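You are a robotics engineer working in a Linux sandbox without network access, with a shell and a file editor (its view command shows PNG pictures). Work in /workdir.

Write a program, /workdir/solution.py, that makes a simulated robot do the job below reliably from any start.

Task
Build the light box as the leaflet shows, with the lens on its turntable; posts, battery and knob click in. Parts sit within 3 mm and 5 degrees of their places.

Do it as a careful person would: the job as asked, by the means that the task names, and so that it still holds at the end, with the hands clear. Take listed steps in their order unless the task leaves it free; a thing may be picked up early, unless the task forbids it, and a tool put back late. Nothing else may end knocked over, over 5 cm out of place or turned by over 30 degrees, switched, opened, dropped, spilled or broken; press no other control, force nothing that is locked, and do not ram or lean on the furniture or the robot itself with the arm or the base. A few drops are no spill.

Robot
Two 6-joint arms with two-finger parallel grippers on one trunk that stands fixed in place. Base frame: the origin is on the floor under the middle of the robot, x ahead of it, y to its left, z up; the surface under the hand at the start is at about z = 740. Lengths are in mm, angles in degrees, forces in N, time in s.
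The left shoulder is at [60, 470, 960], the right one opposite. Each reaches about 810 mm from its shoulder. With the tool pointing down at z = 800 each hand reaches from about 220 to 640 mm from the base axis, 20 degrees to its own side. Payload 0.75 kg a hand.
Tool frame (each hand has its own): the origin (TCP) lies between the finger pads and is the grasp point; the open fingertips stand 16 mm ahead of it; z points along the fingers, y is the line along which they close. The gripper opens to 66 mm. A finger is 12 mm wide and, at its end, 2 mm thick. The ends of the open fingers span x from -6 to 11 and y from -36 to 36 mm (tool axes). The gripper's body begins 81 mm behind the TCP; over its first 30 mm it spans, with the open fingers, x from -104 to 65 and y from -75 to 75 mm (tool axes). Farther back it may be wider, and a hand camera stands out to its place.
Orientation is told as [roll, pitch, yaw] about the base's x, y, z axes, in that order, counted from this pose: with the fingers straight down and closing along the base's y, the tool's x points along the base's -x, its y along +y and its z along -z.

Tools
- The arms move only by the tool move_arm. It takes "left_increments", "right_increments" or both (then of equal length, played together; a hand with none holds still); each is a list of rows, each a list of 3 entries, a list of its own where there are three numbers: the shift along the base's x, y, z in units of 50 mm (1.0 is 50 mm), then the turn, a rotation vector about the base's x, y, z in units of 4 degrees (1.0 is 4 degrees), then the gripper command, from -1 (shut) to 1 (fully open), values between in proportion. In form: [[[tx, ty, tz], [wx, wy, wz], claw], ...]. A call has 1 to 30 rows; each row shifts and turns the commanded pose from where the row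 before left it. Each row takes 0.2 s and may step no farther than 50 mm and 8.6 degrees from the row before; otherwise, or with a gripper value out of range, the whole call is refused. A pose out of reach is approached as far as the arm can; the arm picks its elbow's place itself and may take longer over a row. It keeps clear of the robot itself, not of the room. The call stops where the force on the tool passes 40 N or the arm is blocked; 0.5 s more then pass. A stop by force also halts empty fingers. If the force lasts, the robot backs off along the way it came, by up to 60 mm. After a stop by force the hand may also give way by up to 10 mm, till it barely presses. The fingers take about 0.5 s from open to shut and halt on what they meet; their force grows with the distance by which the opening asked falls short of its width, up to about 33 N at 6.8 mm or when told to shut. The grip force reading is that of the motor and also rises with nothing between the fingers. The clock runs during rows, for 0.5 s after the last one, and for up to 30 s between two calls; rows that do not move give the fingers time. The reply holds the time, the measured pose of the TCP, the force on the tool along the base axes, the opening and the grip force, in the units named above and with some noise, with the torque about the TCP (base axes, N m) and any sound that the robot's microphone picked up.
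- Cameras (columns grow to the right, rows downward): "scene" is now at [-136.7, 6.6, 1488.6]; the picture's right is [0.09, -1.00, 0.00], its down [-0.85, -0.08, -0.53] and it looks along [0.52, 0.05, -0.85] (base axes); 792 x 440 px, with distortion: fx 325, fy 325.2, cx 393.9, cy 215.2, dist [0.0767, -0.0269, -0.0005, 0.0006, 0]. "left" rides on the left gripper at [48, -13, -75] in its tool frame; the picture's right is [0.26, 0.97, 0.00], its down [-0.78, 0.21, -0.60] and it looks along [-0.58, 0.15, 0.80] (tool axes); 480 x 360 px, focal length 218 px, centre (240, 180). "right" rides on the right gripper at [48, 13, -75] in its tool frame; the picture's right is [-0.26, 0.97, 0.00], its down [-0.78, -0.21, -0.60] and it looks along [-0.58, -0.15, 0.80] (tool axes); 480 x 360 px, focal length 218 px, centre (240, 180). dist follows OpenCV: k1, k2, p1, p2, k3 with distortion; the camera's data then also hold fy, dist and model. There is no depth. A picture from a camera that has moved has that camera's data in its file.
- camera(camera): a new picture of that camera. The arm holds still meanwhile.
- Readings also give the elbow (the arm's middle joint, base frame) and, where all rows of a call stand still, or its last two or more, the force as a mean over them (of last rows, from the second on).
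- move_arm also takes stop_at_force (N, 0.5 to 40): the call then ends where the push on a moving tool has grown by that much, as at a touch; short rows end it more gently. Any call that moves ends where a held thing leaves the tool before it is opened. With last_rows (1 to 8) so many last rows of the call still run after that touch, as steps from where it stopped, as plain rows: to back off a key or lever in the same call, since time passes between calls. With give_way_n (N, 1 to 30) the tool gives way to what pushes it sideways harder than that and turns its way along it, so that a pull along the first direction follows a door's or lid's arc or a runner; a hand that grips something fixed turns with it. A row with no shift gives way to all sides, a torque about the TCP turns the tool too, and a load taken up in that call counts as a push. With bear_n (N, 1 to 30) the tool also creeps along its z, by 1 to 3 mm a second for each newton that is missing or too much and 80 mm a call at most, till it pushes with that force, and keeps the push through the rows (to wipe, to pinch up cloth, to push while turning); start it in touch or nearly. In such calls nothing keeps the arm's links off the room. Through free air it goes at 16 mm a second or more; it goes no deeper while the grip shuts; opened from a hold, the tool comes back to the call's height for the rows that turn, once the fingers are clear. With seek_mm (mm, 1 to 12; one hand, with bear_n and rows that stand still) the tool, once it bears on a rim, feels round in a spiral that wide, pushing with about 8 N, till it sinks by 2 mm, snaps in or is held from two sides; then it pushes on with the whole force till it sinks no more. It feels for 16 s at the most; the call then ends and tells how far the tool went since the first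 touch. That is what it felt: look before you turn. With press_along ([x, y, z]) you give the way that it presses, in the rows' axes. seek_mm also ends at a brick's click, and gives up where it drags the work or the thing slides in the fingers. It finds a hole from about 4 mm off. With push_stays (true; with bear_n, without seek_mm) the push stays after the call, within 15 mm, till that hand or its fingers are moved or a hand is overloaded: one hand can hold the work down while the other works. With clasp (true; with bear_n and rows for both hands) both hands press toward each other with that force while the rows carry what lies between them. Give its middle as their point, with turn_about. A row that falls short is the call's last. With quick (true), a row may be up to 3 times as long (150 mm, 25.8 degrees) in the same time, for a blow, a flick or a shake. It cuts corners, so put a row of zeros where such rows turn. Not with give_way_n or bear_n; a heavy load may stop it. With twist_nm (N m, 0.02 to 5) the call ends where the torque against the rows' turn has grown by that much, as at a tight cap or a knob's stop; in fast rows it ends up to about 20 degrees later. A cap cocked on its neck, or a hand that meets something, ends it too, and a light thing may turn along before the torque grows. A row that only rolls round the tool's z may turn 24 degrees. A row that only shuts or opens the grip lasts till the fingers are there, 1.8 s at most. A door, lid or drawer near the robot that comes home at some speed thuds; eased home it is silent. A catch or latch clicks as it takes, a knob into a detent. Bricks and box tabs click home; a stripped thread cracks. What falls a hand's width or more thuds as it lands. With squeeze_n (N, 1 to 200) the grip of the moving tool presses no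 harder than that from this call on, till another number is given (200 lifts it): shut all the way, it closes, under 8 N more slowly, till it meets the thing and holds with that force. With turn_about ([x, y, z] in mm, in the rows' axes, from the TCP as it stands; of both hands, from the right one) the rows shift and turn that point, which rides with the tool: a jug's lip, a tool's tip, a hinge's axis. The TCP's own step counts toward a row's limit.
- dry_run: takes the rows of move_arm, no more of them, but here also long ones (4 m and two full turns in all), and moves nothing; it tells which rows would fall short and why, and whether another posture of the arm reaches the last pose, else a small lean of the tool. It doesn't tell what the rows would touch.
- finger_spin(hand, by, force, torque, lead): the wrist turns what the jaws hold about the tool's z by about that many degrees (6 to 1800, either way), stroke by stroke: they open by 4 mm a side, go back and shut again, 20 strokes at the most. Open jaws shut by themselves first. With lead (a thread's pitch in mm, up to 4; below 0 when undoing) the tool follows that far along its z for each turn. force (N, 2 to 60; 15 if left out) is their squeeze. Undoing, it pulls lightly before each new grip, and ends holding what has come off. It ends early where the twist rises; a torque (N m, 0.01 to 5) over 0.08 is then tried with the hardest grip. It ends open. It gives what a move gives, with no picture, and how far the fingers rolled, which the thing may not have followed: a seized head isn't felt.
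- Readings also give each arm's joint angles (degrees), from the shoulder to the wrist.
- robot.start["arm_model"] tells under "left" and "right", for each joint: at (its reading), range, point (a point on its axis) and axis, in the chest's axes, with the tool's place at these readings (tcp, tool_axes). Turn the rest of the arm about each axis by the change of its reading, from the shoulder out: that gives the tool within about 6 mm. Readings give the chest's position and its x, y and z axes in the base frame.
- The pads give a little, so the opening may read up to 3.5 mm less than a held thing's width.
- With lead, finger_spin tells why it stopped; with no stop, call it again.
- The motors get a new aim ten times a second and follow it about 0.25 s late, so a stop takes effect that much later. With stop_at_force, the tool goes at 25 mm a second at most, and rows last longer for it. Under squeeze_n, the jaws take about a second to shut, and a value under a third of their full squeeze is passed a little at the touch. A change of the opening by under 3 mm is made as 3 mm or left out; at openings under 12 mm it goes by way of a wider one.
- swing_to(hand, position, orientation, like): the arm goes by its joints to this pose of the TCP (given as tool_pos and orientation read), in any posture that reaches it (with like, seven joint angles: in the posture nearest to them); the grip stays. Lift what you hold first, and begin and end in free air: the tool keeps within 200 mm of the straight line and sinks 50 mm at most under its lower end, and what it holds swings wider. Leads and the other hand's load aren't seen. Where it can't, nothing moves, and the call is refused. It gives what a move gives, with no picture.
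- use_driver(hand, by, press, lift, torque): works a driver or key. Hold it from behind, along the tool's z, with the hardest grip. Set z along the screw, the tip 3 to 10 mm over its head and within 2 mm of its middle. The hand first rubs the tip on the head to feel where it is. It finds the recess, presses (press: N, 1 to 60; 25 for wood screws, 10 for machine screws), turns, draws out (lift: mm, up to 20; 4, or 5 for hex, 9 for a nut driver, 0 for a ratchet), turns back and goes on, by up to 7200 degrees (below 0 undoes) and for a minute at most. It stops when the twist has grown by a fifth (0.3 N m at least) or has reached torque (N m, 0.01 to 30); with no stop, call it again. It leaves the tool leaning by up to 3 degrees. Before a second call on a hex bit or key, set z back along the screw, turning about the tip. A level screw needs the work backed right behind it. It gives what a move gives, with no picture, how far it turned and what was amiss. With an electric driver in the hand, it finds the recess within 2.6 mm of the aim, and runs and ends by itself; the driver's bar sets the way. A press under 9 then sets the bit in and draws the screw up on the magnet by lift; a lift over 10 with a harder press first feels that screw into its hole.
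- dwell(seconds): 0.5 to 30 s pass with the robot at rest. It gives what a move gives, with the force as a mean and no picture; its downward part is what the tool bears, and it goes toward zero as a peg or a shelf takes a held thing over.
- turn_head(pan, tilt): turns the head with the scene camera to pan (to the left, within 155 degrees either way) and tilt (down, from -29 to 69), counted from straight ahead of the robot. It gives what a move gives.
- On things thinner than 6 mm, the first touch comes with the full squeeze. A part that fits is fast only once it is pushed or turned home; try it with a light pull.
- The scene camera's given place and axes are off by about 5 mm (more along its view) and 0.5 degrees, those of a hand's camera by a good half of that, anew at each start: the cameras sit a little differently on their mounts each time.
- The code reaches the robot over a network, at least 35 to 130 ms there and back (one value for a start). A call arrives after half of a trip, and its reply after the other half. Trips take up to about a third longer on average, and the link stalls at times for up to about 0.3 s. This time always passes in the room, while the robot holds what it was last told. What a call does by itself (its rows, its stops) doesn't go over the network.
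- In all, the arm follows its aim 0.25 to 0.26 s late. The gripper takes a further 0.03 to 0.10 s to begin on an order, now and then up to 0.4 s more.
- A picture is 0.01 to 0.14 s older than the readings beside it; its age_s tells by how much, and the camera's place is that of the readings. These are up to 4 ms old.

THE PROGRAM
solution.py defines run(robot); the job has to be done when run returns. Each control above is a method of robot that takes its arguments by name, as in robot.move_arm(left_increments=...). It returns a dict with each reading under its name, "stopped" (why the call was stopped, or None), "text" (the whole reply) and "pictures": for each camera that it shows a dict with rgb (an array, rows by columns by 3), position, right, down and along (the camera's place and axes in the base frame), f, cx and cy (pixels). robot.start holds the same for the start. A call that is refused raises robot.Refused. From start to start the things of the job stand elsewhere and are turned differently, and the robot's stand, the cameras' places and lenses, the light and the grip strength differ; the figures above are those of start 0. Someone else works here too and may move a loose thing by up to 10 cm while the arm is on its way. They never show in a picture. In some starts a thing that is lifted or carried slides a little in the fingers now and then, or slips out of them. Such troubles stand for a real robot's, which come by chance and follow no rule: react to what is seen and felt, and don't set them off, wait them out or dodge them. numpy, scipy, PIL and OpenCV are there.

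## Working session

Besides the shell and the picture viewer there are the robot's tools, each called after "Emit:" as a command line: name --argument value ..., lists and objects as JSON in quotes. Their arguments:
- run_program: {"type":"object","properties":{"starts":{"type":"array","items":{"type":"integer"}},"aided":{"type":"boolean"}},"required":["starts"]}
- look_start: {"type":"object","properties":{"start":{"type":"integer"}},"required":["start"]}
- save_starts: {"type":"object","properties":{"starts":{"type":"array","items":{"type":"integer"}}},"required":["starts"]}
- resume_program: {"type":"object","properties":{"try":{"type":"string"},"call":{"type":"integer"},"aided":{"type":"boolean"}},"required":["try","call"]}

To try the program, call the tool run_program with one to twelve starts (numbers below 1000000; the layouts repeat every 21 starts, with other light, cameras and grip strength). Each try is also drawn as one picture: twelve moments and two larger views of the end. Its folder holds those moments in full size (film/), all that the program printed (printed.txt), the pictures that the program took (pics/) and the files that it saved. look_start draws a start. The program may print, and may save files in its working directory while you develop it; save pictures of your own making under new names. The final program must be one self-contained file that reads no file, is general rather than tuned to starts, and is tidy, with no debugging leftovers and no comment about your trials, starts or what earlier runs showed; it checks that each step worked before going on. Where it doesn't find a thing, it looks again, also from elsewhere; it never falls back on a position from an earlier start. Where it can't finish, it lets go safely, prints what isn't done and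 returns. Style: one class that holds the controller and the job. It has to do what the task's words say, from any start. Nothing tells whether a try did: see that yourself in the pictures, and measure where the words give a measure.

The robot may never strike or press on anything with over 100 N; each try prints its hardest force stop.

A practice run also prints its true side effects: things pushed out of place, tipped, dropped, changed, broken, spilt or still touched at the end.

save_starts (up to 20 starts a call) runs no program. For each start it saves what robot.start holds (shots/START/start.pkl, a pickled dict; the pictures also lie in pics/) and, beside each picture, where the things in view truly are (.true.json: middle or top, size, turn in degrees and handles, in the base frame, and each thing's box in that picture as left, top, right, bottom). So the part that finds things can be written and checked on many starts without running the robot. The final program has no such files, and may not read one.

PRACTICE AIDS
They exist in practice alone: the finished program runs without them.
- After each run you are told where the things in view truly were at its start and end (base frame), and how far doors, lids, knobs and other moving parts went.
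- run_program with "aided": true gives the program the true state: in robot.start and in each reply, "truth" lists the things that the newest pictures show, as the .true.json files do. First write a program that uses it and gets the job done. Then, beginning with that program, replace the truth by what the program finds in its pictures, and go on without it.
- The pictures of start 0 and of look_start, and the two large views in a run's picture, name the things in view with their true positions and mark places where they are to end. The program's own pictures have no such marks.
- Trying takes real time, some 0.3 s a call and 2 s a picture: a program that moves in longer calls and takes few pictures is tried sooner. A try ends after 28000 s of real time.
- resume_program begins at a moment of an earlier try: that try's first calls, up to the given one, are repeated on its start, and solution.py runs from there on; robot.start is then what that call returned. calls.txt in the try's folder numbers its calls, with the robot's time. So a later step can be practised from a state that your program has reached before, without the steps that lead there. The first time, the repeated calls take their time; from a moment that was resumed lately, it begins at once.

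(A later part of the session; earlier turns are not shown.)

Emit:
run_program --starts '[211,214,216,217,218,219,221,223,225,228,229,230]' --aided false

```text
start 211: the program ran to its end; ended at 1148 s after 691 calls; force stops 1, the hardest at 40 N; side effects: none; picture: runs/031_start211/film.png
truly, at the start (base frame, mm): backdrop panel middle [550.0, 185.0, 819.0], turned 0.0 degrees; diffuser panel middle [550.0, 245.0, 819.0], turned 0.0 degrees; diffuser panel middle [550.0, 305.0, 819.0], turned 0.0 degrees; turntable middle [313.0, -122.0, 756.0], turned -176.0 degrees; red ringed lens middle [355.0, -346.0, 771.0], turned -68.0 degrees; top rail middle [550.0, -220.0, 759.0], turned -90.0 degrees; light bar middle [550.0, -325.0, 754.0], turned 0.0 degrees; top rail middle [550.0, -270.0, 759.0], turned -90.0 degrees; light bar middle [529.0, -430.0, 752.0], turned 13.0 degrees; grooved post middle [385.0, 150.0, 833.0], turned -90.0 degrees; grooved post middle [385.0, 210.0, 833.0], turned -90.0 degrees; grooved post middle [385.0, 270.0, 833.0], turned -90.0 degrees; grooved post middle [385.0, 330.0, 833.0], turned -90.0 degrees; lamp battery middle [671.0, -165.0, 761.0], turned 55.0 degrees; dimmer knob middle [613.0, 149.0, 757.0], turned 41.0 degrees; light box deck middle [490.0, -38.0, 764.0], turned -90.0 degrees
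truly, at the end (base frame, mm): backdrop panel middle [545.0, 4.0, 838.0], turned -83.0 degrees; diffuser panel middle [462.0, -101.0, 838.0], turned -173.0 degrees; turntable middle [452.0, -8.0, 782.0], turned -126.0 degrees; red ringed lens middle [451.0, -7.0, 817.0], turned -48.0 degrees; top rail middle [440.0, 86.0, 922.0], turned -83.0 degrees; light bar middle [499.0, -3.0, 929.0], turned 97.0 degrees; top rail middle [462.0, -103.0, 922.0], turned -83.0 degrees; light bar middle [401.0, -14.0, 929.0], turned -83.0 degrees; grooved post middle [557.0, -91.0, 838.0], turned -174.0 degrees; grooved post middle [535.0, 98.0, 838.0], turned -173.0 degrees; grooved post middle [369.0, -113.0, 838.0], turned 97.0 degrees; grooved post middle [346.0, 75.0, 838.0], turned -173.0 degrees; lamp battery middle [504.0, -135.0, 788.0], turned -83.0 degrees; dimmer knob middle [456.0, -142.0, 779.0], turned -80.0 degrees; blue plug middle [600.0, 460.0, 746.0], turned -90.0 degrees; red plug middle [600.0, 500.0, 746.0], turned -90.0 degrees
Trouble: the battery has slipped out.
Trouble: the right arm was stopped: stopped in row 4 (right hand): the force on the tool passed its limit at 40 N (the readings are from after the stop); the commanded pose is now the measured one.
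Trouble: the rail has slipped out.
The light box is built.

start 214: the program ran to its end; ended at 1157 s after 674 calls; force stops 0; side effects: none; picture: runs/031_start214/film.png
truly, at the start (base frame, mm): backdrop panel middle [550.0, 235.0, 819.0], turned 0.0 degrees; diffuser panel middle [550.0, 295.0, 819.0], turned 0.0 degrees; diffuser panel middle [550.0, 355.0, 819.0], turned 0.0 degrees; turntable middle [315.0, -114.0, 756.0], turned 103.0 degrees; red ringed lens middle [396.0, -350.0, 771.0], turned 37.0 degrees; top rail middle [550.0, -170.0, 759.0], turned -90.0 degrees; light bar middle [522.0, -276.0, 754.0], turned 179.0 degrees; top rail middle [556.0, -207.0, 759.0], turned 93.0 degrees; light bar middle [610.0, -354.0, 754.0], turned -177.0 degrees; grooved post middle [385.0, 200.0, 833.0], turned -90.0 degrees; grooved post middle [385.0, 260.0, 833.0], turned -90.0 degrees; grooved post middle [385.0, 320.0, 833.0], turned -90.0 degrees; grooved post middle [385.0, 380.0, 833.0], turned -90.0 degrees; lamp battery middle [641.0, 35.0, 761.0], turned -170.0 degrees; light box deck middle [490.0, 12.0, 764.0], turned -90.0 degrees; light box work board middle [510.0, 35.0, 759.0], turned -90.0 degrees
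truly, at the end (base frame, mm): backdrop panel middle [553.0, 42.0, 838.0], turned -88.0 degrees; diffuser panel middle [463.0, -57.0, 838.0], turned -178.0 degrees; diffuser panel middle [455.0, 133.0, 838.0], turned 2.0 degrees; turntable middle [459.0, 38.0, 782.0], turned 86.0 degrees; red ringed lens middle [459.0, 37.0, 817.0], turned 8.0 degrees; top rail middle [461.0, -58.0, 922.0], turned -88.0 degrees; light bar middle [508.0, 39.0, 929.0], turned -88.0 degrees; top rail middle [455.0, 132.0, 922.0], turned -88.0 degrees; light bar middle [408.0, 36.0, 929.0], turned -88.0 degrees; grooved post middle [557.0, -54.0, 838.0], turned -90.0 degrees; grooved post middle [551.0, 136.0, 838.0], turned -178.0 degrees; grooved post middle [367.0, -60.0, 838.0], turned -179.0 degrees; grooved post middle [361.0, 130.0, 838.0], turned -179.0 degrees; lamp battery middle [501.0, -94.0, 788.0], turned -89.0 degrees; dimmer knob middle [452.0, -97.0, 779.0], turned -43.0 degrees; white plug middle [600.0, -430.0, 745.0], turned -90.0 degrees
Trouble: the knob is not where it was.
Trouble: the left arm was stopped: stopped in row 5 (left hand): the held thing left the tool; the commanded pose is now the measured one.
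Trouble: the light bar is not home.
The light box is built.

start 216: the program ran to its end; ended at 1092 s after 639 calls; force stops 0; side effects: none; picture: runs/031_start216/film.png
truly, at the start (base frame, mm): backdrop panel middle [550.0, 85.0, 819.0], turned 0.0 degrees; diffuser panel middle [550.0, 145.0, 819.0], turned 0.0 degrees; diffuser panel middle [550.0, 205.0, 819.0], turned 0.0 degrees; turntable middle [324.0, -345.0, 758.0], turned -148.0 degrees; red ringed lens middle [358.0, -426.0, 771.0], turned 2.0 degrees; top rail middle [550.0, -320.0, 759.0], turned -90.0 degrees; light bar middle [599.0, -434.0, 754.0], turned -3.0 degrees; top rail middle [550.0, -370.0, 759.0], turned -90.0 degrees; light bar middle [550.0, -480.0, 754.0], turned 0.0 degrees; grooved post middle [385.0, 50.0, 833.0], turned -90.0 degrees; grooved post middle [385.0, 110.0, 833.0], turned -90.0 degrees; grooved post middle [385.0, 170.0, 833.0], turned -90.0 degrees; grooved post middle [385.0, 230.0, 833.0], turned -90.0 degrees; lamp battery middle [554.0, 35.0, 761.0], turned 82.0 degrees; dimmer knob middle [674.0, -80.0, 757.0], turned 26.0 degrees; light box deck middle [490.0, -138.0, 764.0], turned -90.0 degrees
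truly, at the end (base frame, mm): backdrop panel middle [552.0, -114.0, 838.0], turned -89.0 degrees; diffuser panel middle [455.0, -20.0, 838.0], turned 1.0 degrees; diffuser panel middle [461.0, -210.0, 838.0], turned -179.0 degrees; turntable middle [458.0, -116.0, 782.0], turned 149.0 degrees; red ringed lens middle [458.0, -115.0, 817.0], turned 34.0 degrees; top rail middle [459.0, -210.0, 922.0], turned -89.0 degrees; light bar middle [407.0, -114.0, 929.0], turned 91.0 degrees; top rail middle [456.0, -20.0, 922.0], turned 91.0 degrees; light bar middle [506.0, -114.0, 929.0], turned 91.0 degrees; grooved post middle [555.0, -209.0, 838.0], turned -179.0 degrees; grooved post middle [551.0, -19.0, 838.0], turned -179.0 degrees; grooved post middle [361.0, -22.0, 838.0], turned 0.0 degrees; grooved post middle [365.0, -212.0, 838.0], turned -88.0 degrees; red plug middle [600.0, 400.0, 746.0], turned -90.0 degrees; blue plug middle [600.0, 360.0, 746.0], turned -90.0 degrees; light box deck middle [458.0, -138.0, 764.0], turned -89.0 degrees
The light box is built.

start 217: the program ran to its end; ended at 1472 s after 875 calls; force stops 0; side effects: none; picture: runs/031_start217/film.png
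truly, at the start (base frame, mm): backdrop panel middle [600.0, 185.0, 819.0], turned 0.0 degrees; diffuser panel middle [600.0, 245.0, 819.0], turned 0.0 degrees; diffuser panel middle [600.0, 305.0, 819.0], turned 0.0 degrees; turntable middle [403.0, -263.0, 760.0], turned 62.0 degrees; red ringed lens middle [410.0, -361.0, 771.0], turned 75.0 degrees; top rail middle [600.0, -220.0, 759.0], turned -90.0 degrees; light bar middle [600.0, -325.0, 754.0], turned 0.0 degrees; top rail middle [616.0, -270.0, 759.0], turned 99.0 degrees; light bar middle [600.0, -380.0, 754.0], turned 0.0 degrees; grooved post middle [435.0, 150.0, 833.0], turned -90.0 degrees; grooved post middle [435.0, 210.0, 833.0], turned -90.0 degrees; grooved post middle [435.0, 270.0, 833.0], turned -90.0 degrees; grooved post middle [435.0, 330.0, 833.0], turned -90.0 degrees; lamp battery middle [694.0, -160.0, 761.0], turned 137.0 degrees; dimmer knob middle [704.0, 151.0, 757.0], turned -156.0 degrees
truly, at the end (base frame, mm): backdrop panel middle [614.0, 6.0, 838.0], turned -94.0 degrees; diffuser panel middle [526.0, 108.0, 838.0], turned -4.0 degrees; diffuser panel middle [511.0, -81.0, 838.0], turned 176.0 degrees; turntable middle [518.0, 14.0, 782.0], turned 6.0 degrees; red ringed lens middle [521.0, 18.0, 817.0], turned 144.0 degrees; top rail middle [526.0, 108.0, 922.0], turned -94.0 degrees; light bar middle [570.0, 12.0, 929.0], turned 86.0 degrees; top rail middle [512.0, -81.0, 922.0], turned 86.0 degrees; light bar middle [469.0, 15.0, 929.0], turned 85.0 degrees; grooved post middle [607.0, -88.0, 838.0], turned -94.0 degrees; grooved post middle [430.0, 115.0, 838.0], turned 177.0 degrees; grooved post middle [417.0, -75.0, 838.0], turned -94.0 degrees; grooved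 post middle [620.0, 102.0, 838.0], turned -5.0 degrees; lamp battery middle [546.0, -122.0, 788.0], turned -94.0 degrees; dimmer knob middle [497.0, -120.0, 779.0], turned -119.0 degrees
Trouble: the lens is not home.
Trouble: the lens is not home.
Trouble: the lens is not home.
Trouble: the fingers met something on their way to the battery.
Not done: fitting the turntable, fitting the lens, fitting the rail, fitting the rail, fitting the light bar, fitting the light bar.

start 218: the program ran to its end; ended at 584 s after 324 calls; force stops 0; side effects: none; picture: runs/031_start218/film.png
truly, at the start (base frame, mm): backdrop panel middle [500.0, 85.0, 819.0], turned 0.0 degrees; diffuser panel middle [500.0, 145.0, 819.0], turned 0.0 degrees; diffuser panel middle [500.0, 205.0, 819.0], turned 0.0 degrees; turntable middle [302.0, -333.0, 760.0], turned -37.0 degrees; red ringed lens middle [344.0, -479.0, 771.0], turned 72.0 degrees; top rail middle [500.0, -320.0, 759.0], turned -90.0 degrees; light bar middle [500.0, -425.0, 754.0], turned 0.0 degrees; top rail middle [500.0, -370.0, 759.0], turned -90.0 degrees; light bar middle [512.0, -483.0, 754.0], turned -1.0 degrees; grooved post middle [335.0, 50.0, 833.0], turned -90.0 degrees; grooved post middle [335.0, 110.0, 833.0], turned -90.0 degrees; grooved post middle [335.0, 170.0, 833.0], turned -90.0 degrees; grooved post middle [335.0, 230.0, 833.0], turned -90.0 degrees; lamp battery middle [585.0, -155.0, 761.0], turned -106.0 degrees; light box work board middle [460.0, -115.0, 759.0], turned -90.0 degrees; light box deck middle [440.0, -138.0, 764.0], turned -90.0 degrees
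truly, at the end (base frame, mm): backdrop panel middle [500.0, 85.0, 819.0], turned 0.0 degrees; diffuser panel middle [500.0, 145.0, 819.0], turned 0.0 degrees; diffuser panel middle [500.0, 205.0, 819.0], turned 0.0 degrees; turntable middle [440.0, -115.0, 782.0], turned -23.0 degrees; red ringed lens middle [440.0, -113.0, 817.0], turned 118.0 degrees; top rail middle [500.0, -320.0, 759.0], turned -90.0 degrees; light bar middle [500.0, -425.0, 754.0], turned 0.0 degrees; top rail middle [500.0, -370.0, 759.0], turned -90.0 degrees; light bar middle [512.0, -483.0, 754.0], turned -2.0 degrees; grooved post middle [618.0, -210.0, 763.0], turned 0.0 degrees; grooved post middle [335.0, 110.0, 833.0], turned -90.0 degrees; grooved post middle [335.0, 170.0, 833.0], turned -90.0 degrees; grooved post middle [335.0, 230.0, 833.0], turned -90.0 degrees; lamp battery middle [477.0, -248.0, 788.0], turned -91.0 degrees; dimmer knob middle [428.0, -249.0, 779.0], turned -49.0 degrees; red plug middle [550.0, 400.0, 746.0], turned -90.0 degrees
Trouble: the post is not home.
Trouble: the post can't be brought to its place.
Trouble: the post can't be brought to its place.
Trouble: the post can't be brought to its place.
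Trouble: the post can't be brought to its place.
Trouble: the post can't be brought to its place.
Trouble: the post can't be brought to its place.
Trouble: the post can't be brought to its place.
Trouble: the post can't be brought to its place.
Not done: fitting the post, fitting the post, fitting the post, fitting the post, fitting the backdrop, fitting the diffuser, fitting the diffuser, fitting the rail, fitting the rail, fitting the light bar, fitting the light bar.

start 219: the program ran to its end; ended at 1675 s after 940 calls; force stops 0; side effects: none; picture: runs/031_start219/film.png
truly, at the start (base frame, mm): backdrop panel middle [550.0, 135.0, 819.0], turned 0.0 degrees; diffuser panel middle [550.0, 195.0, 819.0], turned 0.0 degrees; diffuser panel middle [550.0, 255.0, 819.0], turned 0.0 degrees; turntable middle [313.0, -208.0, 756.0], turned -89.0 degrees; red ringed lens middle [385.0, -350.0, 771.0], turned 0.0 degrees; top rail middle [550.0, -270.0, 759.0], turned -90.0 degrees; light bar middle [550.0, -375.0, 754.0], turned 0.0 degrees; top rail middle [550.0, -320.0, 759.0], turned -90.0 degrees; light bar middle [486.0, -480.0, 754.0], turned -33.0 degrees; grooved post middle [385.0, 100.0, 833.0], turned -90.0 degrees; grooved post middle [385.0, 160.0, 833.0], turned -90.0 degrees; grooved post middle [385.0, 220.0, 833.0], turned -90.0 degrees; grooved post middle [385.0, 280.0, 833.0], turned -90.0 degrees; lamp battery middle [567.0, 90.0, 761.0], turned 178.0 degrees; dimmer knob middle [669.0, 191.0, 757.0], turned 117.0 degrees; light box deck middle [490.0, -87.0, 764.0], turned -90.0 degrees
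truly, at the end (base frame, mm): backdrop panel middle [562.0, -46.0, 838.0], turned -89.0 degrees; diffuser panel middle [466.0, 48.0, 838.0], turned 1.0 degrees; diffuser panel middle [469.0, -142.0, 838.0], turned -179.0 degrees; turntable middle [467.0, -48.0, 782.0], turned 129.0 degrees; red ringed lens middle [467.0, -47.0, 817.0], turned 29.0 degrees; top rail middle [467.0, 48.0, 922.0], turned -89.0 degrees; light bar middle [418.0, -46.0, 929.0], turned 90.0 degrees; top rail middle [469.0, -142.0, 922.0], turned -89.0 degrees; light bar middle [518.0, -45.0, 929.0], turned -89.0 degrees; grooved post middle [564.0, -142.0, 838.0], turned 180.0 degrees; grooved post middle [562.0, 48.0, 838.0], turned -178.0 degrees; grooved post middle [372.0, 46.0, 838.0], turned 180.0 degrees; grooved post middle [374.0, -144.0, 838.0], turned -89.0 degrees; lamp battery middle [506.0, -180.0, 788.0], turned -90.0 degrees; dimmer knob middle [457.0, -182.0, 779.0], turned 157.0 degrees; blue plug middle [599.0, 410.0, 746.0], turned -90.0 degrees
Trouble: the lens is not home.
Trouble: the battery can't be brought to its place.
Not done: fitting the lens, fitting the rail, fitting the rail.

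start 221: the program ran to its end; ended at 1049 s after 650 calls; force stops 0; side effects: none; picture: runs/031_start221/film.png
truly, at the start (base frame, mm): backdrop panel middle [550.0, 135.0, 819.0], turned 0.0 degrees; diffuser panel middle [550.0, 195.0, 819.0], turned 0.0 degrees; diffuser panel middle [550.0, 255.0, 819.0], turned 0.0 degrees; turntable middle [323.0, -245.0, 758.0], turned 173.0 degrees; red ringed lens middle [385.0, -365.0, 771.0], turned -90.0 degrees; top rail middle [550.0, -270.0, 759.0], turned -90.0 degrees; light bar middle [550.0, -375.0, 754.0], turned 0.0 degrees; top rail middle [550.0, -320.0, 759.0], turned -90.0 degrees; light bar middle [550.0, -430.0, 754.0], turned 0.0 degrees; grooved post middle [385.0, 100.0, 833.0], turned -90.0 degrees; grooved post middle [385.0, 160.0, 833.0], turned -90.0 degrees; grooved post middle [385.0, 220.0, 833.0], turned -90.0 degrees; grooved post middle [385.0, 280.0, 833.0], turned -90.0 degrees; lamp battery middle [645.0, -129.0, 761.0], turned 6.0 degrees; dimmer knob middle [707.0, -302.0, 749.0], turned -64.0 degrees; light box deck middle [490.0, -88.0, 764.0], turned -90.0 degrees
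truly, at the end (base frame, mm): backdrop panel middle [555.0, -64.0, 838.0], turned -89.0 degrees; diffuser panel middle [459.0, 28.0, 838.0], turned 1.0 degrees; diffuser panel middle [462.0, -162.0, 838.0], turned -180.0 degrees; turntable middle [460.0, -66.0, 782.0], turned 82.0 degrees; red ringed lens middle [461.0, -66.0, 817.0], turned -59.0 degrees; top rail middle [458.0, 29.0, 922.0], turned -89.0 degrees; light bar middle [410.0, -68.0, 929.0], turned 90.0 degrees; top rail middle [461.0, -161.0, 922.0], turned -89.0 degrees; light bar middle [510.0, -65.0, 929.0], turned -90.0 degrees; grooved post middle [556.0, -160.0, 838.0], turned -178.0 degrees; grooved post middle [364.0, 27.0, 838.0], turned -89.0 degrees; grooved post middle [366.0, -163.0, 838.0], turned -89.0 degrees; grooved post middle [554.0, 30.0, 838.0], turned 1.0 degrees; lamp battery middle [499.0, -199.0, 788.0], turned -90.0 degrees; dimmer knob middle [450.0, -200.0, 779.0], turned -77.0 degrees; blue plug middle [600.0, 410.0, 746.0], turned -90.0 degrees
The light box is built.

start 223: the program ran to its end; ended at 1148 s after 691 calls; force stops 0; side effects: none; picture: runs/031_start223/film.png
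truly, at the start (base frame, mm): backdrop panel middle [550.0, 135.0, 819.0], turned 0.0 degrees; diffuser panel middle [550.0, 195.0, 819.0], turned 0.0 degrees; diffuser panel middle [550.0, 255.0, 819.0], turned 0.0 degrees; turntable middle [321.0, -216.0, 757.0], turned -98.0 degrees; red ringed lens middle [385.0, -365.0, 771.0], turned -90.0 degrees; top rail middle [550.0, -270.0, 759.0], turned -90.0 degrees; light bar middle [550.0, -375.0, 754.0], turned 0.0 degrees; top rail middle [550.0, -320.0, 759.0], turned -90.0 degrees; light bar middle [411.0, -461.0, 754.0], turned 7.0 degrees; grooved post middle [385.0, 100.0, 833.0], turned -90.0 degrees; grooved post middle [385.0, 160.0, 833.0], turned -90.0 degrees; grooved post middle [385.0, 220.0, 833.0], turned -90.0 degrees; grooved post middle [385.0, 280.0, 833.0], turned -90.0 degrees; lamp battery middle [654.0, 37.0, 761.0], turned -87.0 degrees; dimmer knob middle [560.0, 89.0, 757.0], turned -167.0 degrees; light box deck middle [490.0, -88.0, 764.0], turned -90.0 degrees
truly, at the end (base frame, mm): backdrop panel middle [551.0, -66.0, 838.0], turned -89.0 degrees; diffuser panel middle [455.0, 28.0, 838.0], turned 1.0 degrees; diffuser panel middle [457.0, -162.0, 838.0], turned -179.0 degrees; turntable middle [455.0, -67.0, 782.0], turned 110.0 degrees; red ringed lens middle [455.0, -67.0, 817.0], turned -59.0 degrees; top rail middle [453.0, 28.0, 922.0], turned -89.0 degrees; light bar middle [405.0, -69.0, 929.0], turned 91.0 degrees; top rail middle [457.0, -162.0, 922.0], turned -89.0 degrees; light bar middle [505.0, -66.0, 929.0], turned -89.0 degrees; grooved post middle [552.0, -160.0, 838.0], turned -179.0 degrees; grooved post middle [359.0, 27.0, 838.0], turned -89.0 degrees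; grooved post middle [362.0, -163.0, 838.0], turned -89.0 degrees; grooved post middle [549.0, 30.0, 838.0], turned 1.0 degrees; lamp battery middle [495.0, -199.0, 788.0], turned -88.0 degrees; dimmer knob middle [446.0, -201.0, 779.0], turned -116.0 degrees; blue plug middle [600.0, 410.0, 746.0], turned -90.0 degrees
The light box is built.

start 225: the program ran to its end; ended at 1156 s after 679 calls; force stops 0; side effects: none; picture: runs/031_start225/film.png
truly, at the start (base frame, mm): backdrop panel middle [550.0, 135.0, 819.0], turned 0.0 degrees; diffuser panel middle [550.0, 195.0, 819.0], turned 0.0 degrees; diffuser panel middle [550.0, 255.0, 819.0], turned 0.0 degrees; turntable middle [317.0, -107.0, 757.0], turned -163.0 degrees; red ringed lens middle [381.0, -452.0, 771.0], turned 173.0 degrees; top rail middle [550.0, -270.0, 759.0], turned -90.0 degrees; light bar middle [550.0, -375.0, 754.0], turned 0.0 degrees; top rail middle [550.0, -320.0, 759.0], turned -90.0 degrees; light bar middle [550.0, -430.0, 754.0], turned 0.0 degrees; grooved post middle [385.0, 100.0, 833.0], turned -90.0 degrees; grooved post middle [385.0, 160.0, 833.0], turned -90.0 degrees; grooved post middle [385.0, 220.0, 833.0], turned -90.0 degrees; grooved post middle [385.0, 280.0, 833.0], turned -90.0 degrees; lamp battery middle [658.0, -196.0, 761.0], turned 122.0 degrees; dimmer knob middle [625.0, 81.0, 757.0], turned -180.0 degrees; light box work board middle [510.0, -65.0, 759.0], turned -90.0 degrees
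truly, at the end (base frame, mm): backdrop panel middle [550.0, -65.0, 838.0], turned -88.0 degrees; diffuser panel middle [459.0, -162.0, 838.0], turned -178.0 degrees; diffuser panel middle [454.0, 28.0, 838.0], turned 2.0 degrees; turntable middle [456.0, -66.0, 782.0], turned 123.0 degrees; red ringed lens middle [457.0, -67.0, 817.0], turned -80.0 degrees; top rail middle [453.0, 29.0, 922.0], turned -88.0 degrees; light bar middle [407.0, -68.0, 929.0], turned 91.0 degrees; top rail middle [459.0, -162.0, 922.0], turned -88.0 degrees; light bar middle [507.0, -64.0, 929.0], turned -88.0 degrees; grooved post middle [554.0, -159.0, 838.0], turned -179.0 degrees; grooved post middle [358.0, 25.0, 838.0], turned -89.0 degrees; grooved post middle [364.0, -164.0, 838.0], turned -88.0 degrees; grooved post middle [548.0, 31.0, 838.0], turned 2.0 degrees; lamp battery middle [497.0, -198.0, 788.0], turned -88.0 degrees; dimmer knob middle [448.0, -201.0, 779.0], turned -115.0 degrees; blue plug middle [600.0, 410.0, 746.0], turned -90.0 degrees
Trouble: the right arm can't go straight there.
The light box is built.

start 228: the program ran to its end; ended at 1019 s after 597 calls; force stops 0; side effects: none; picture: runs/031_start228/film.png
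truly, at the start (base frame, mm): backdrop panel middle [500.0, 185.0, 819.0], turned 0.0 degrees; diffuser panel middle [500.0, 245.0, 819.0], turned 0.0 degrees; diffuser panel middle [500.0, 305.0, 819.0], turned 0.0 degrees; turntable middle [287.0, -282.0, 760.0], turned -45.0 degrees; red ringed lens middle [331.0, -386.0, 771.0], turned 41.0 degrees; top rail middle [500.0, -220.0, 759.0], turned -90.0 degrees; light bar middle [500.0, -325.0, 754.0], turned 0.0 degrees; top rail middle [500.0, -270.0, 759.0], turned -90.0 degrees; light bar middle [551.0, -376.0, 754.0], turned -2.0 degrees; grooved post middle [335.0, 150.0, 833.0], turned -90.0 degrees; grooved post middle [335.0, 210.0, 833.0], turned -90.0 degrees; grooved post middle [335.0, 270.0, 833.0], turned -90.0 degrees; grooved post middle [335.0, 330.0, 833.0], turned -90.0 degrees; lamp battery middle [606.0, 125.0, 761.0], turned -107.0 degrees; dimmer knob middle [580.0, -21.0, 757.0], turned 165.0 degrees; light box deck middle [440.0, -38.0, 764.0], turned -90.0 degrees
truly, at the end (base frame, mm): backdrop panel middle [536.0, -15.0, 838.0], turned -90.0 degrees; diffuser panel middle [441.0, 81.0, 838.0], turned 0.0 degrees; diffuser panel middle [441.0, -110.0, 838.0], turned 180.0 degrees; turntable middle [440.0, -14.0, 782.0], turned 30.0 degrees; red ringed lens middle [440.0, -14.0, 817.0], turned 115.0 degrees; top rail middle [442.0, 80.0, 922.0], turned -90.0 degrees; light bar middle [490.0, -13.0, 929.0], turned -91.0 degrees; top rail middle [439.0, -110.0, 922.0], turned -90.0 degrees; light bar middle [390.0, -16.0, 929.0], turned 90.0 degrees; grooved post middle [535.0, -110.0, 838.0], turned -180.0 degrees; grooved post middle [536.0, 80.0, 838.0], turned -180.0 degrees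; grooved post middle [345.0, -109.0, 838.0], turned 90.0 degrees; grooved post middle [346.0, 81.0, 838.0], turned 179.0 degrees; lamp battery middle [477.0, -148.0, 788.0], turned -91.0 degrees; dimmer knob middle [428.0, -148.0, 779.0], turned 141.0 degrees; blue plug middle [550.0, 460.0, 746.0], turned -90.0 degrees
The light box is built.

start 229: the program ran to its end; ended at 1415 s after 843 calls; force stops 0; side effects: none; picture: runs/031_start229/film.png
truly, at the start (base frame, mm): backdrop panel middle [600.0, 135.0, 819.0], turned 0.0 degrees; diffuser panel middle [600.0, 195.0, 819.0], turned 0.0 degrees; diffuser panel middle [600.0, 255.0, 819.0], turned 0.0 degrees; turntable middle [368.0, -324.0, 757.0], turned 86.0 degrees; red ringed lens middle [449.0, -460.0, 771.0], turned -1.0 degrees; top rail middle [600.0, -270.0, 759.0], turned -90.0 degrees; light bar middle [600.0, -375.0, 754.0], turned 0.0 degrees; top rail middle [600.0, -320.0, 759.0], turned -90.0 degrees; light bar middle [600.0, -430.0, 754.0], turned 0.0 degrees; grooved post middle [435.0, 100.0, 833.0], turned -90.0 degrees; grooved post middle [435.0, 160.0, 833.0], turned -90.0 degrees; grooved post middle [435.0, 220.0, 833.0], turned -90.0 degrees; grooved post middle [435.0, 280.0, 833.0], turned -90.0 degrees; lamp battery middle [704.0, -211.0, 761.0], turned 156.0 degrees; light box deck middle [540.0, -87.0, 764.0], turned -90.0 degrees; light box work board middle [560.0, -65.0, 759.0], turned -90.0 degrees
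truly, at the end (base frame, mm): backdrop panel middle [600.0, -56.0, 838.0], turned -81.0 degrees; diffuser panel middle [490.0, 24.0, 838.0], turned 9.0 degrees; diffuser panel middle [522.0, -163.0, 838.0], turned -171.0 degrees; turntable middle [506.0, -70.0, 782.0], turned -85.0 degrees; red ringed lens middle [508.0, -71.0, 817.0], turned 52.0 degrees; top rail middle [522.0, -163.0, 922.0], turned -81.0 degrees; light bar middle [556.0, -61.0, 929.0], turned 99.0 degrees; top rail middle [491.0, 24.0, 922.0], turned -81.0 degrees; light bar middle [457.0, -76.0, 929.0], turned 99.0 degrees; grooved post middle [616.0, -149.0, 838.0], turned -171.0 degrees; grooved post middle [397.0, 8.0, 838.0], turned -170.0 degrees; grooved post middle [428.0, -180.0, 838.0], turned -81.0 degrees; grooved post middle [585.0, 39.0, 838.0], turned 9.0 degrees
Trouble: the lens is not home.
The light box is built.

start 230: the program ran to its end; ended at 1180 s after 716 calls; force stops 0; side effects: none; picture: runs/031_start230/film.png
truly, at the start (base frame, mm): backdrop panel middle [550.0, 35.0, 819.0], turned 0.0 degrees; diffuser panel middle [550.0, 95.0, 819.0], turned 0.0 degrees; diffuser panel middle [550.0, 155.0, 819.0], turned 0.0 degrees; turntable middle [320.0, -298.0, 757.0], turned 131.0 degrees; red ringed lens middle [395.0, -538.0, 771.0], turned -149.0 degrees; top rail middle [637.0, -284.0, 759.0], turned -180.0 degrees; light bar middle [550.0, -475.0, 754.0], turned 0.0 degrees; top rail middle [550.0, -420.0, 759.0], turned -90.0 degrees; light bar middle [550.0, -530.0, 754.0], turned 0.0 degrees; grooved post middle [385.0, 0.0, 833.0], turned -90.0 degrees; grooved post middle [385.0, 60.0, 833.0], turned -90.0 degrees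; grooved post middle [385.0, 120.0, 833.0], turned -90.0 degrees; grooved post middle [385.0, 180.0, 833.0], turned -90.0 degrees; lamp battery middle [627.0, -37.0, 761.0], turned -154.0 degrees; dimmer knob middle [700.0, -393.0, 753.0], turned 42.0 degrees; light box deck middle [490.0, -188.0, 764.0], turned -90.0 degrees
truly, at the end (base frame, mm): backdrop panel middle [551.0, -163.0, 838.0], turned 92.0 degrees; diffuser panel middle [454.0, -72.0, 838.0], turned -178.0 degrees; diffuser panel middle [460.0, -262.0, 838.0], turned -178.0 degrees; turntable middle [456.0, -166.0, 782.0], turned 121.0 degrees; red ringed lens middle [455.0, -166.0, 817.0], turned -104.0 degrees; top rail middle [460.0, -260.0, 922.0], turned -88.0 degrees; light bar middle [506.0, -164.0, 929.0], turned 92.0 degrees; top rail middle [454.0, -70.0, 922.0], turned -88.0 degrees; light bar middle [406.0, -167.0, 929.0], turned 92.0 degrees; grooved post middle [554.0, -258.0, 838.0], turned -179.0 degrees; grooved post middle [548.0, -69.0, 838.0], turned -178.0 degrees; grooved post middle [364.0, -264.0, 838.0], turned 91.0 degrees; grooved post middle [358.0, -74.0, 838.0], turned -179.0 degrees; lamp battery middle [497.0, -298.0, 788.0], turned -88.0 degrees; light box deck middle [457.0, -189.0, 764.0], turned -88.0 degrees; red plug middle [600.0, 350.0, 746.0], turned -90.0 degrees
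Trouble: the right arm was stopped: stopped in row 5 (right hand): the held thing left the tool; the commanded pose is now the measured one.
Trouble: the lens is not home.
Trouble: the lens is not home.
Trouble: the right arm can't go straight there.
Trouble: the right arm can't go straight there.
Trouble: the light bar is not home.
The light box is built.
```

```bash
cd /workdir; cat > /tmp/e31.txt <<'E'
211: backdrop 545,4,838 diffuser 462,-101,838 turntable 452,-8,782 lens 451,-7,817 rail 440,86,922 bar 499,-3,929 rail 462,-103,922 bar 401,-14,929 post 557,-91,838 post 535,98,838 post 369,-113,838 post 346,75,838 battery 504,-135,788 knob 456,-142,779
214: backdrop 553,42,838 diffuser 463,-57,838 diffuser 455,133,838 turntable 459,38,782 lens 459,37,817 rail 461,-58,922 bar 508,39,929 rail 455,132,922 bar 408,36,929 post 557,-54,838 post 551,136,838 post 367,-60,838 post 361,130,838 battery 501,-94,788 knob 452,-97,779
216: backdrop 552,-114,838 diffuser 455,-20,838 diffuser 461,-210,838 turntable 458,-116,782 lens 458,-115,817 rail 459,-210,922 bar 407,-114,929 rail 456,-20,922 bar 506,-114,929 post 555,-209,838 post 551,-19,838 post 361,-22,838 post 365,-212,838
217: backdrop 614,6,838 diffuser 526,108,838 diffuser 511,-81,838 turntable 518,14,782 lens 521,18,817 rail 526,108,922 bar 570,12,929 rail 512,-81,922 bar 469,15,929 post 607,-88,838 post 430,115,838 post 417,-75,838 post 620,102,838 battery 546,-122,788 knob 497,-120,779
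219: backdrop 562,-46,838 diffuser 466,48,838 diffuser 469,-142,838 turntable 467,-48,782 lens 467,-47,817 rail 467,48,922 bar 418,-46,929 rail 469,-142,922 bar 518,-45,929 post 564,-142,838 post 562,48,838 post 372,46,838 post 374,-144,838 battery 506,-180,788 knob 457,-182,779
221: backdrop 555,-64,838 diffuser 459,28,838 diffuser 462,-162,838 turntable 460,-66,782 lens 461,-66,817 rail 458,29,922 bar 410,-68,929 rail 461,-161,922 bar 510,-65,929 post 556,-160,838 post 364,27,838 post 366,-163,838 post 554,30,838 battery 499,-199,788 knob 450,-200,779
223: backdrop 551,-66,838 diffuser 455,28,838 diffuser 457,-162,838 turntable 455,-67,782 lens 455,-67,817 rail 453,28,922 bar 405,-69,929 rail 457,-162,922 bar 505,-66,929 post 552,-160,838 post 359,27,838 post 362,-163,838 post 549,30,838 battery 495,-199,788 knob 446,-201,779
225: backdrop 550,-65,838 diffuser 459,-162,838 diffuser 454,28,838 turntable 456,-66,782 lens 457,-67,817 rail 453,29,922 bar 407,-68,929 rail 459,-162,922 bar 507,-64,929 post 554,-159,838 post 358,25,838 post 364,-164,838 post 548,31,838 battery 497,-198,788 knob 448,-201,779
228: backdrop 536,-15,838 diffuser 441,81,838 diffuser 441,-110,838 turntable 440,-14,782 lens 440,-14,817 rail 442,80,922 bar 490,-13,929 rail 439,-110,922 bar 390,-16,929 post 535,-110,838 post 536,80,838 post 345,-109,838 post 346,81,838 battery 477,-148,788 knob 428,-148,779
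229: backdrop 600,-56,838 diffuser 490,24,838 diffuser 522,-163,838 turntable 506,-70,782 lens 508,-71,817 rail 522,-163,922 bar 556,-61,929 rail 491,24,922 bar 457,-76,929 post 616,-149,838 post 397,8,838 post 428,-180,838 post 585,39,838
230: backdrop 551,-163,838 diffuser 454,-72,838 diffuser 460,-262,838 turntable 456,-166,782 lens 455,-166,817 rail 460,-260,922 bar 506,-164,929 rail 454,-70,922 bar 406,-167,929 post 554,-258,838 post 548,-69,838 post 364,-264,838 post 358,-74,838 battery 497,-298,788
E
python3 dev/chk.py /tmp/e31.txt; for s in 217 218 219; do echo $s; ls runs/031_start$s/pics | grep png | tr '\n' ' ' | sed 's/.png//g;s/_right/r/g;s/_left/l/g;s/_scene/s/g'; echo; done
```

```text
211 14 worst 2.7 lens(-0.6,0.6) rail(-0.5,-0.7) bar(-2.4,-1.1) rail(-1.0,-1.0) bar(-1.1,-0.4)
214 15 worst 1.5 lens(-0.1,-1.0) rail(-1.2,-1.0) bar(-1.0,-0.6) rail(-1.0,-0.9) bar(-1.1,-0.3)
216 13 worst 2.7 lens(0.0,0.6) rail(-0.7,0.6) bar(-1.0,2.5) rail(-0.2,0.6) bar(-2.0,0.7)
217 15 worst 5.2 lens(2.5,4.6) rail(1.2,-0.3) bar(1.8,2.0) rail(0.3,0.2) bar(0.8,-2.0)
219 15 worst 2.3 lens(-0.6,0.8) rail(0.3,0.8) bar(0.4,2.2) rail(0.5,0.7) bar(0.4,2.3)
221 15 worst 1.2 lens(1.1,0.2) rail(-0.7,0.2) bar(0.0,-1.2) rail(-0.2,0.2) bar(0.1,0.5)
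223 15 worst 1.7 lens(-0.4,-0.5) rail(-0.9,-0.5) bar(-0.4,-1.7) rail(0.1,-0.5) bar(-0.4,-0.3)
225 15 worst 1.6 backdrop(-0.9,-1.4) lens(1.1,-0.6) rail(-0.0,0.5) bar(1.1,-0.1) rail(0.3,-0.6) bar(1.2,0.9)
228 15 worst 2.0 lens(-0.4,0.3) rail(1.1,-0.7) bar(-0.4,1.5) rail(-0.8,-0.7) bar(-0.3,-2.0)
229 13 worst 2.5 lens(1.5,-0.9) rail(0.3,1.1) bar(0.5,1.2) rail(0.2,0.6) bar(0.3,2.5)
230 14 worst 1.5 lens(-1.0,0.1) rail(1.1,1.0) bar(0.1,0.5) rail(1.0,1.0) bar(0.0,0.6)
217
000l 000r 000s 005s 006s 010l 014l 017l 023r 026r 030r 033r 037r 044r 047r 050l 052l 059l 063l 064r 067r 074r 076r 078r 083r 085r 091r 097r 100r 102l 105l 107l 110l 114l 119l 123l 124r 127r 133r 135r 138l 140l 143l 145l 150l 154l 155r 158r 164r 166r 169l 171l 173l 178l 183l 184r 186r 192r 194r 197l 199l 203l 205l 208l 214l 218l 219r 222r 227l 233l 237l 239r 247r 249l 251r 259l 261r 263r 265r 267r 275r 281l 284l 291l 293l 295r 302l 304r 306r 308r 310r 320r 326l 330l 337l 342l 349l 354r 360r 363r 366l 368l 379r 382r 388r 390r 396r 400r 406r 408r 414r 417r 420l 422l 425l 427l 442r 448r 450r 452l 455l 457l 473l 479l 483l 486r 488r 490r 502l 509l 512l 514r 516r 518r 529l 536l 538l 540r 542r 556l 562l 566l 568r 570r 572r 578r 581l 582r 584r 586r 590r 593l 594r 598r 600r 606r 609l 610r 612r 614r 620r 622r 631l 638l 640l 643r 651r 654r 657l 659l 661l 663l 670l 672l 686l 692l 694l 697r 700r 702r 711r 723r 725r 728r 734r 737r 741l 743l 747l 749l 751l 755l 756r 758r 764r 766r 768l 770l 775l 777l 781l 782r 785r 787r 790r 797r 800r 802l 804l 808l 810l 812l 815l 819l 820r 822r 828r 831r 833l 835l 839l 841l 845l 846r 849r 852r 855r 863r 868l 876l 879l 887l 890l 899l 902l 910l 912l 914l 916r 918l 920r 922r 924r 926r 928l 932r 934r 
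218
000l 000r 000s 005s 006s 010l 013l 016l 020r 024r 027r 029r 032r 039r 042r 045l 047l 054l 058l 060r 062r 066r 074r 076r 079l 081l 086l 090r 091l 093l 100l 104l 106r 109r 113l 120l 124l 127r 134r 137l 140r 146r 150l 152r 154r 164r 171l 177l 182l 188l 194r 200r 203r 207l 209l 222r 227r 236r 239r 245r 247r 254r 257r 259l 261l 276r 282r 284r 286l 289l 291l 293l 305l 309l 310r 314r 316r 319r 323r 330l 331r 334r 338r 340r 342r 345r 347r 350r 352r 354r 356r 358r 360r 362r 364r 366r 
219
000l 000r 000s 005s 006s 009l 011l 014l 018r 021r 024r 026r 030r 037r 040r 044l 046l 054l 059l 060r 062r 072r 074r 079r 082r 085r 092r 095r 097l 1000r 100l 105l 108r 109l 112l 117l 122l 123r 125r 132r 134r 136l 139l 144l 148l 149r 153l 157l 163l 167l 170r 179l 181r 185r 188r 190r 201r 208l 212l 219l 226l 232l 238r 244r 247r 250l 252l 267l 272l 278l 280l 283r 290r 292l 294r 297r 299r 301r 311r 317r 323r 327r 329r 331l 338l 341l 343r 350r 353r 355r 357l 360r 362r 364r 366r 373r 380r 382l 388l 391l 393r 400r 403l 405r 412r 415l 417r 420r 422r 430r 439l 445l 448l 454l 457r 463r 465r 467l 470l 472l 487r 493r 496r 498l 500l 502l 516r 523r 525r 528l 530l 538r 539l 541l 552l 559l 563l 566r 568r 570r 581l 588l 590l 593r 595r 611l 618l 621l 623r 625r 627r 634r 637l 638r 640r 642r 649r 651r 653r 666l 672l 674l 677r 685r 689r 692l 694l 696l 698l 703l 706r 707l 710l 713l 715l 717l 725l 728r 729l 732l 735l 737l 743l 745l 756l 762l 765l 768r 771r 773r 777r 779r 793r 795r 798r 805r 808r 811l 813l 818l 820l 822l 824l 826l 828l 832l 833r 835r 841r 843r 845l 847l 852l 854l 856l 860l 861r 864r 867r 871r 877r 879r 881l 883l 887l 889l 891l 895l 896r 898r 904r 907r 909l 911l 915l 917l 919l 924l 925r 928r 930l 934r 942r 947l 956l 961l 970l 974l 982l 984l 986l 989l 991l 993l 995r 997r 
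```

View /workdir/runs/031_start218/film.png

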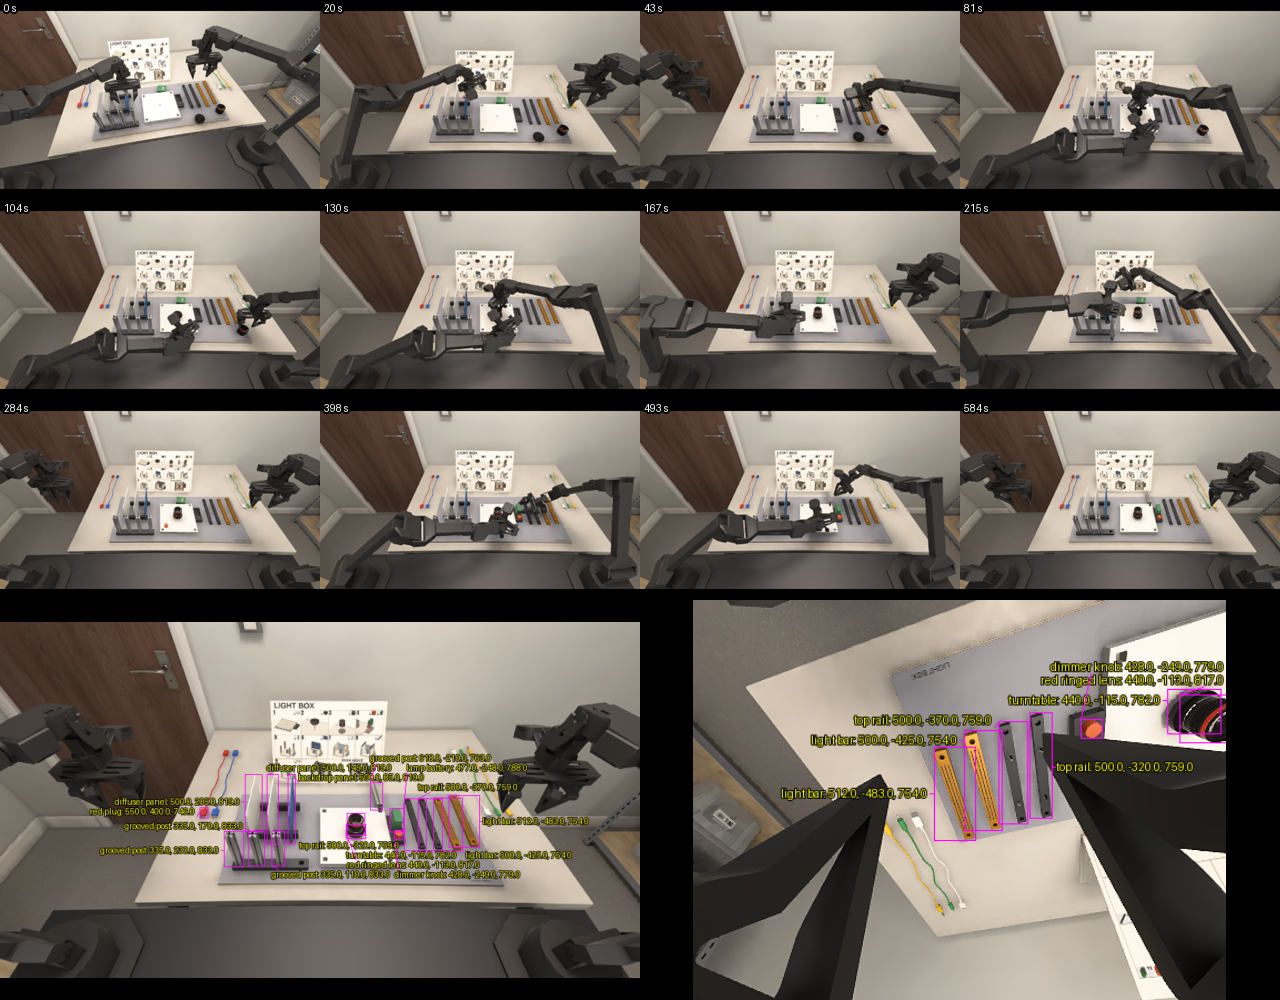

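```bash
cd /workdir/runs/031_start218/pics; python3 ../../../sheet.py /tmp/s218.png 0.66 4 -r 282_right.png 284_right.png 286_left.png 289_left.png 291_left.png 293_left.png 305_left.png 309_left.png 310_right.png 314_right.png 316_right.png 319_right.png 323_right.png 330_left.png 331_right.png 334_right.png; sed -n 236,300p ../calls.txt | awk '{printf "%s@%s:%s ",$1,$2,substr($4,1,1)}'; cat /workdir/src/6_moving.py
```

```text
236@419.2:m 237@419.4:c 238@420.9:m 239@421.9:m 240@423.3:m 241@424.4:m 242@426.2:m 243@426.3:c 244@431.8:m 245@431.9:c 246@438.3:m 247@438.4:c 248@444.4:m 249@444.5:c 250@448.6:m 251@448.7:c 252@450.2:m 253@450.3:c 254@451.4:m 255@452.6:m 256@453.6:m 257@454.7:m 258@455.7:m 259@457.0:m 260@458.2:m 261@459.4:m 262@460.6:m 263@461.9:m 264@462.9:m 265@463.0:c 266@463.9:m 267@465.4:m 268@467.4:m 269@467.5:c 270@467.8:c 271@471.3:m 272@472.7:m 273@472.9:c 274@479.9:m 275@480.0:c 276@487.1:m 277@491.1:m 278@491.2:c 279@492.6:m 280@497.6:m 281@497.7:c 282@499.1:m 283@500.1:m 284@501.3:m 285@502.6:m 286@503.4:m 287@505.2:m 288@505.3:c 289@505.6:c 290@510.5:m 291@511.7:m 292@511.8:c 293@519.0:m 294@520.7:m 295@520.8:c 296@525.9:m 297@526.0:c 298@527.7:m 299@527.8:c 300@535.0:m     # ------------------------------------------------------------ moving

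    def send(self, arm, orders):
        """Plays joint orders as rows. Gives the reason for a stop, if any."""
        q = [arm.order]
        for order in orders:
            q += list(np.linspace(q[-1], order, 2 + int(strides(arm.side, np.array([q[-1], order]))[0] / 0.9))[1:])
        for at in range(0, len(q) - 1, 30):
            some = np.array(q[at:at + 31])
            poses = links(arm.side, some - sag(some))[-1]
            shifts, turns = np.diff(poses[:, :3, 3], axis=0), untwist(poses[1:] @ inv(poses[:-1]))[:, 3:]
            rows = [[(by / 50).tolist(), (turn / 4).tolist(), arm.claw] for by, turn in zip(shifts, turns)]
            reply = self.robot.move_arm(**{arm.name + "_increments": rows})
            before, arm.order = arm.read, some[-1]
            self.take_readings(reply)
            self.wander(arm, norm((arm.read - before) * LEVERS))
            self.clicked |= any(word in str(reply.get("heard")) for word in ("snap", "click"))
            if reply["stopped"]:
                self.rest(arm)
                return reply["stopped"]
        return None

    def rest(self, arm):
        """Takes the posture that the arm has come to as the one that it was told."""
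        arm.aim, arm.order = arm.read.copy(), arm.read.copy()

    def wander(self, arm, way):
        """The farther a hand goes, the less its present error tells about the next."""
        kept = np.exp(-(way / 250)**1.5)
        arm.tool.T = twist(kept * untwist(arm.tool.T))
        self.cov[arm.tool.at] *= kept
        self.cov[:, arm.tool.at] *= kept
        self.doubt(arm.tool, np.sqrt(1 - kept**2) * np.array(DRIFT))

    def give(self, arm, q, force):
        """How far the joints yield while the fingers exert a force."""
        pad = frame(put(self.tool_at(arm, q), [PAD])[0])
        return force @ joint_steps(arm.side, q, pad)[:3] / RAD / 1000 / STIFFNESS

    def follow(self, arm, postures, trust=1.0, force=None):
        """Moves through postures, leading each joint by its slack."""
        aims = np.vstack([arm.aim, paced(arm.side, np.vstack([arm.aim, postures - arm.offset]))])
        steps, lead, orders = np.diff(aims, axis=0), np.clip(arm.order - arm.aim, -slack(arm.aim), slack(arm.aim)), []
        for aim, step in zip(aims, np.vstack([steps[:1], steps])):
            lead = np.where(np.abs(step * LEVERS) > 0.08, np.sign(step) * slack(aim), lead)
            orders.append(aim + lead + (0 if force is None else self.give(arm, aim + arm.offset, force)))
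        self.carry_out(arm, orders, aims[-1], trust)

    def carry_out(self, arm, orders, aim, trust):
        """Sends orders that should end at an aim. `trust` is the share of the miss at the end that is laid
        to the arm's own errors and not to chance or to a touch."""
        arm.aim = aim
        if stopped := self.send(arm, [*orders, orders[-1]]):
            raise InterruptedError(f"the {arm.name} arm was stopped: {stopped}")
        miss = trust * (arm.read - arm.aim)
        arm.aim, arm.order = arm.aim + miss, arm.order + miss

    def aimed(self, arm):
        return self.tool_at(arm, arm.aim + arm.offset)

    def straight(self, arm, T, leeway=1.5):
        """Postures on the straight line from where the tool is aimed to T, or within a leeway of it."""
        start = self.aimed(arm)
        step = untwist(inv(start) @ T)
        tools = start @ twist(np.linspace(0, 1, 2 + int(norm(step) / 10))[1:, None] * step)
        q = self.solve(arm, tools, LONGEST_REACH)
        lack = norm((tools - self.tool_at(arm, q))[:, :3, 3])
        if lack[-1] > leeway or not np.isfinite(strain(arm, q, 4)).all() or np.abs(q[-1] - arm.aim).max() > 90:
            raise RuntimeError(f"the {arm.name} arm can't go straight there")
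        return q

    def slide(self, arm, T, trust=1.0, leeway=1.5):
        """Goes straight to T. Gives by how much the tool fell short, in the base frame."""
        self.follow(arm, self.straight(arm, T, leeway), trust)
        return T[:3, 3] - self.world(arm.tool)[:3, 3]

    def rise(self, arm, height):
        self.slide(arm, shift(z=height) @ self.aimed(arm), leeway=15)

    def steer(self, arm, T, heading, points, trust=0.0):
        """Shifts the hand, without the turns that the robot makes only coarsely, so that points of the tool come
        to lie as at T: closely across a heading and roughly along it. Gives by how much each point fell short."""
        told, goals = links(arm.side, arm.order - sag(arm.order))[-1], put(T, points)
        by = (goals - put(self.world(arm.tool), points)).mean(0)
        for scale in (8, 4, 2, 0.8, 0.3, 0.1):
            tries = np.vstack([by, by + scale * self.random.normal(size=(300, 3))])
            orders = order_for(arm.side, frame(tries) @ told)
            aims = np.clip(arm.read, orders - slack(orders), orders + slack(orders))
            errors = put(self.tool_at(arm, aims + arm.offset), points) - goals
            errors -= 0.6 * dot(errors, heading)[..., None] * heading
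            idle = np.abs(orders - aims - arm.order + arm.aim).sum(1)
            beyond = np.maximum(orders - sag(orders) - HIGHEST_JOINTS - 4 * SPARE, 0).sum(1)
            best = (dot(errors, errors).mean(1) + 0.4 * idle + 1000 * beyond).argmin()
            by = tries[best]
        shares = np.linspace(0, 1, 2 + int(norm(by) / 10))[1:, None]
        self.carry_out(arm, order_for(arm.side, frame(shares * by) @ told), aims[best], trust)
        return goals - put(self.world(arm.tool), points)

    def settle(self, arm, T, heading, points, within):
        """Steers toward T in short steps along a heading, till points of the tool lie near enough to their lines."""
        for back in (6, 4, 2, 0):
            misses = self.steer(arm, frame(-back * heading) @ T, heading, points, 0.55)
            if norm(np.cross(misses, heading)).max() < within:
                return

    def bear_down(self, arm, T, force):
        """Pushes straight down, the tool being at T. Gives the reason for a stop, if any."""
        q = self.solve(arm, T)
        give = self.give(arm, q, -force * Z)
        stopped = self.send(arm, [q - arm.offset + give + np.clip(12 * give, -slack(q), slack(q))] * 3)
        arm.aim = arm.read
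        return stopped

    def ease(self, arm):
        """Stops pushing and stays."""
        self.send(arm, arm.read[None])
        self.rest(arm)

    def set_gap(self, arm, gap):
        claw = float(2 * gap / WIDEST - 1)
        if claw != arm.claw:
            arm.claw = claw
            self.send(arm, arm.order[None])

    def way_to(self, arm, goal, margins):
        """A route with the widest margin that can be had; the other arm makes way where it must."""
        other = self.other(arm)
        for margin in margins:
            path = self.route(arm, goal, margin)
            if path is None and other.load is None and not self.parked(other):
                aside = self.route(other, PARKED, margin)
                if aside is not None:
                    self.follow(other, aside[1:])
                    path = self.route(arm, goal, margin)
            if path is not None:
                break
        return path

    def travel(self, arm, goal):
        path = self.way_to(arm, goal, (22, 14, 8, 4))
        if path is None:
            raise RuntimeError(f"no free way for the {arm.name} arm")
        self.follow(arm, path[1:])

    def parked(self, arm):
        return np.abs(self.posture(arm) - PARKED).max() < 5

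    def park(self, *arms):
        for arm in sorted(arms, key=lambda arm: -self.world(arm.tool)[2, 3]):
            if not self.parked(arm):
                self.travel(arm, PARKED)

    def sweep(self, arm, tools):
        """The balls of an arm at tool frames that it is about to go to."""
        centres, radii = self.balls(arm, self.solve(arm, np.array(tools)), WIDEST)
        return np.c_[centres.reshape(-1, 3), np.tile(radii, len(tools))]

    def make_way(self, arm, tools):
        other = self.other(arm)
        if self.clearance(other, self.posture(other), other.gap, self.room(), None, self.sweep(arm, tools)) < 8:
            self.park(other)
```

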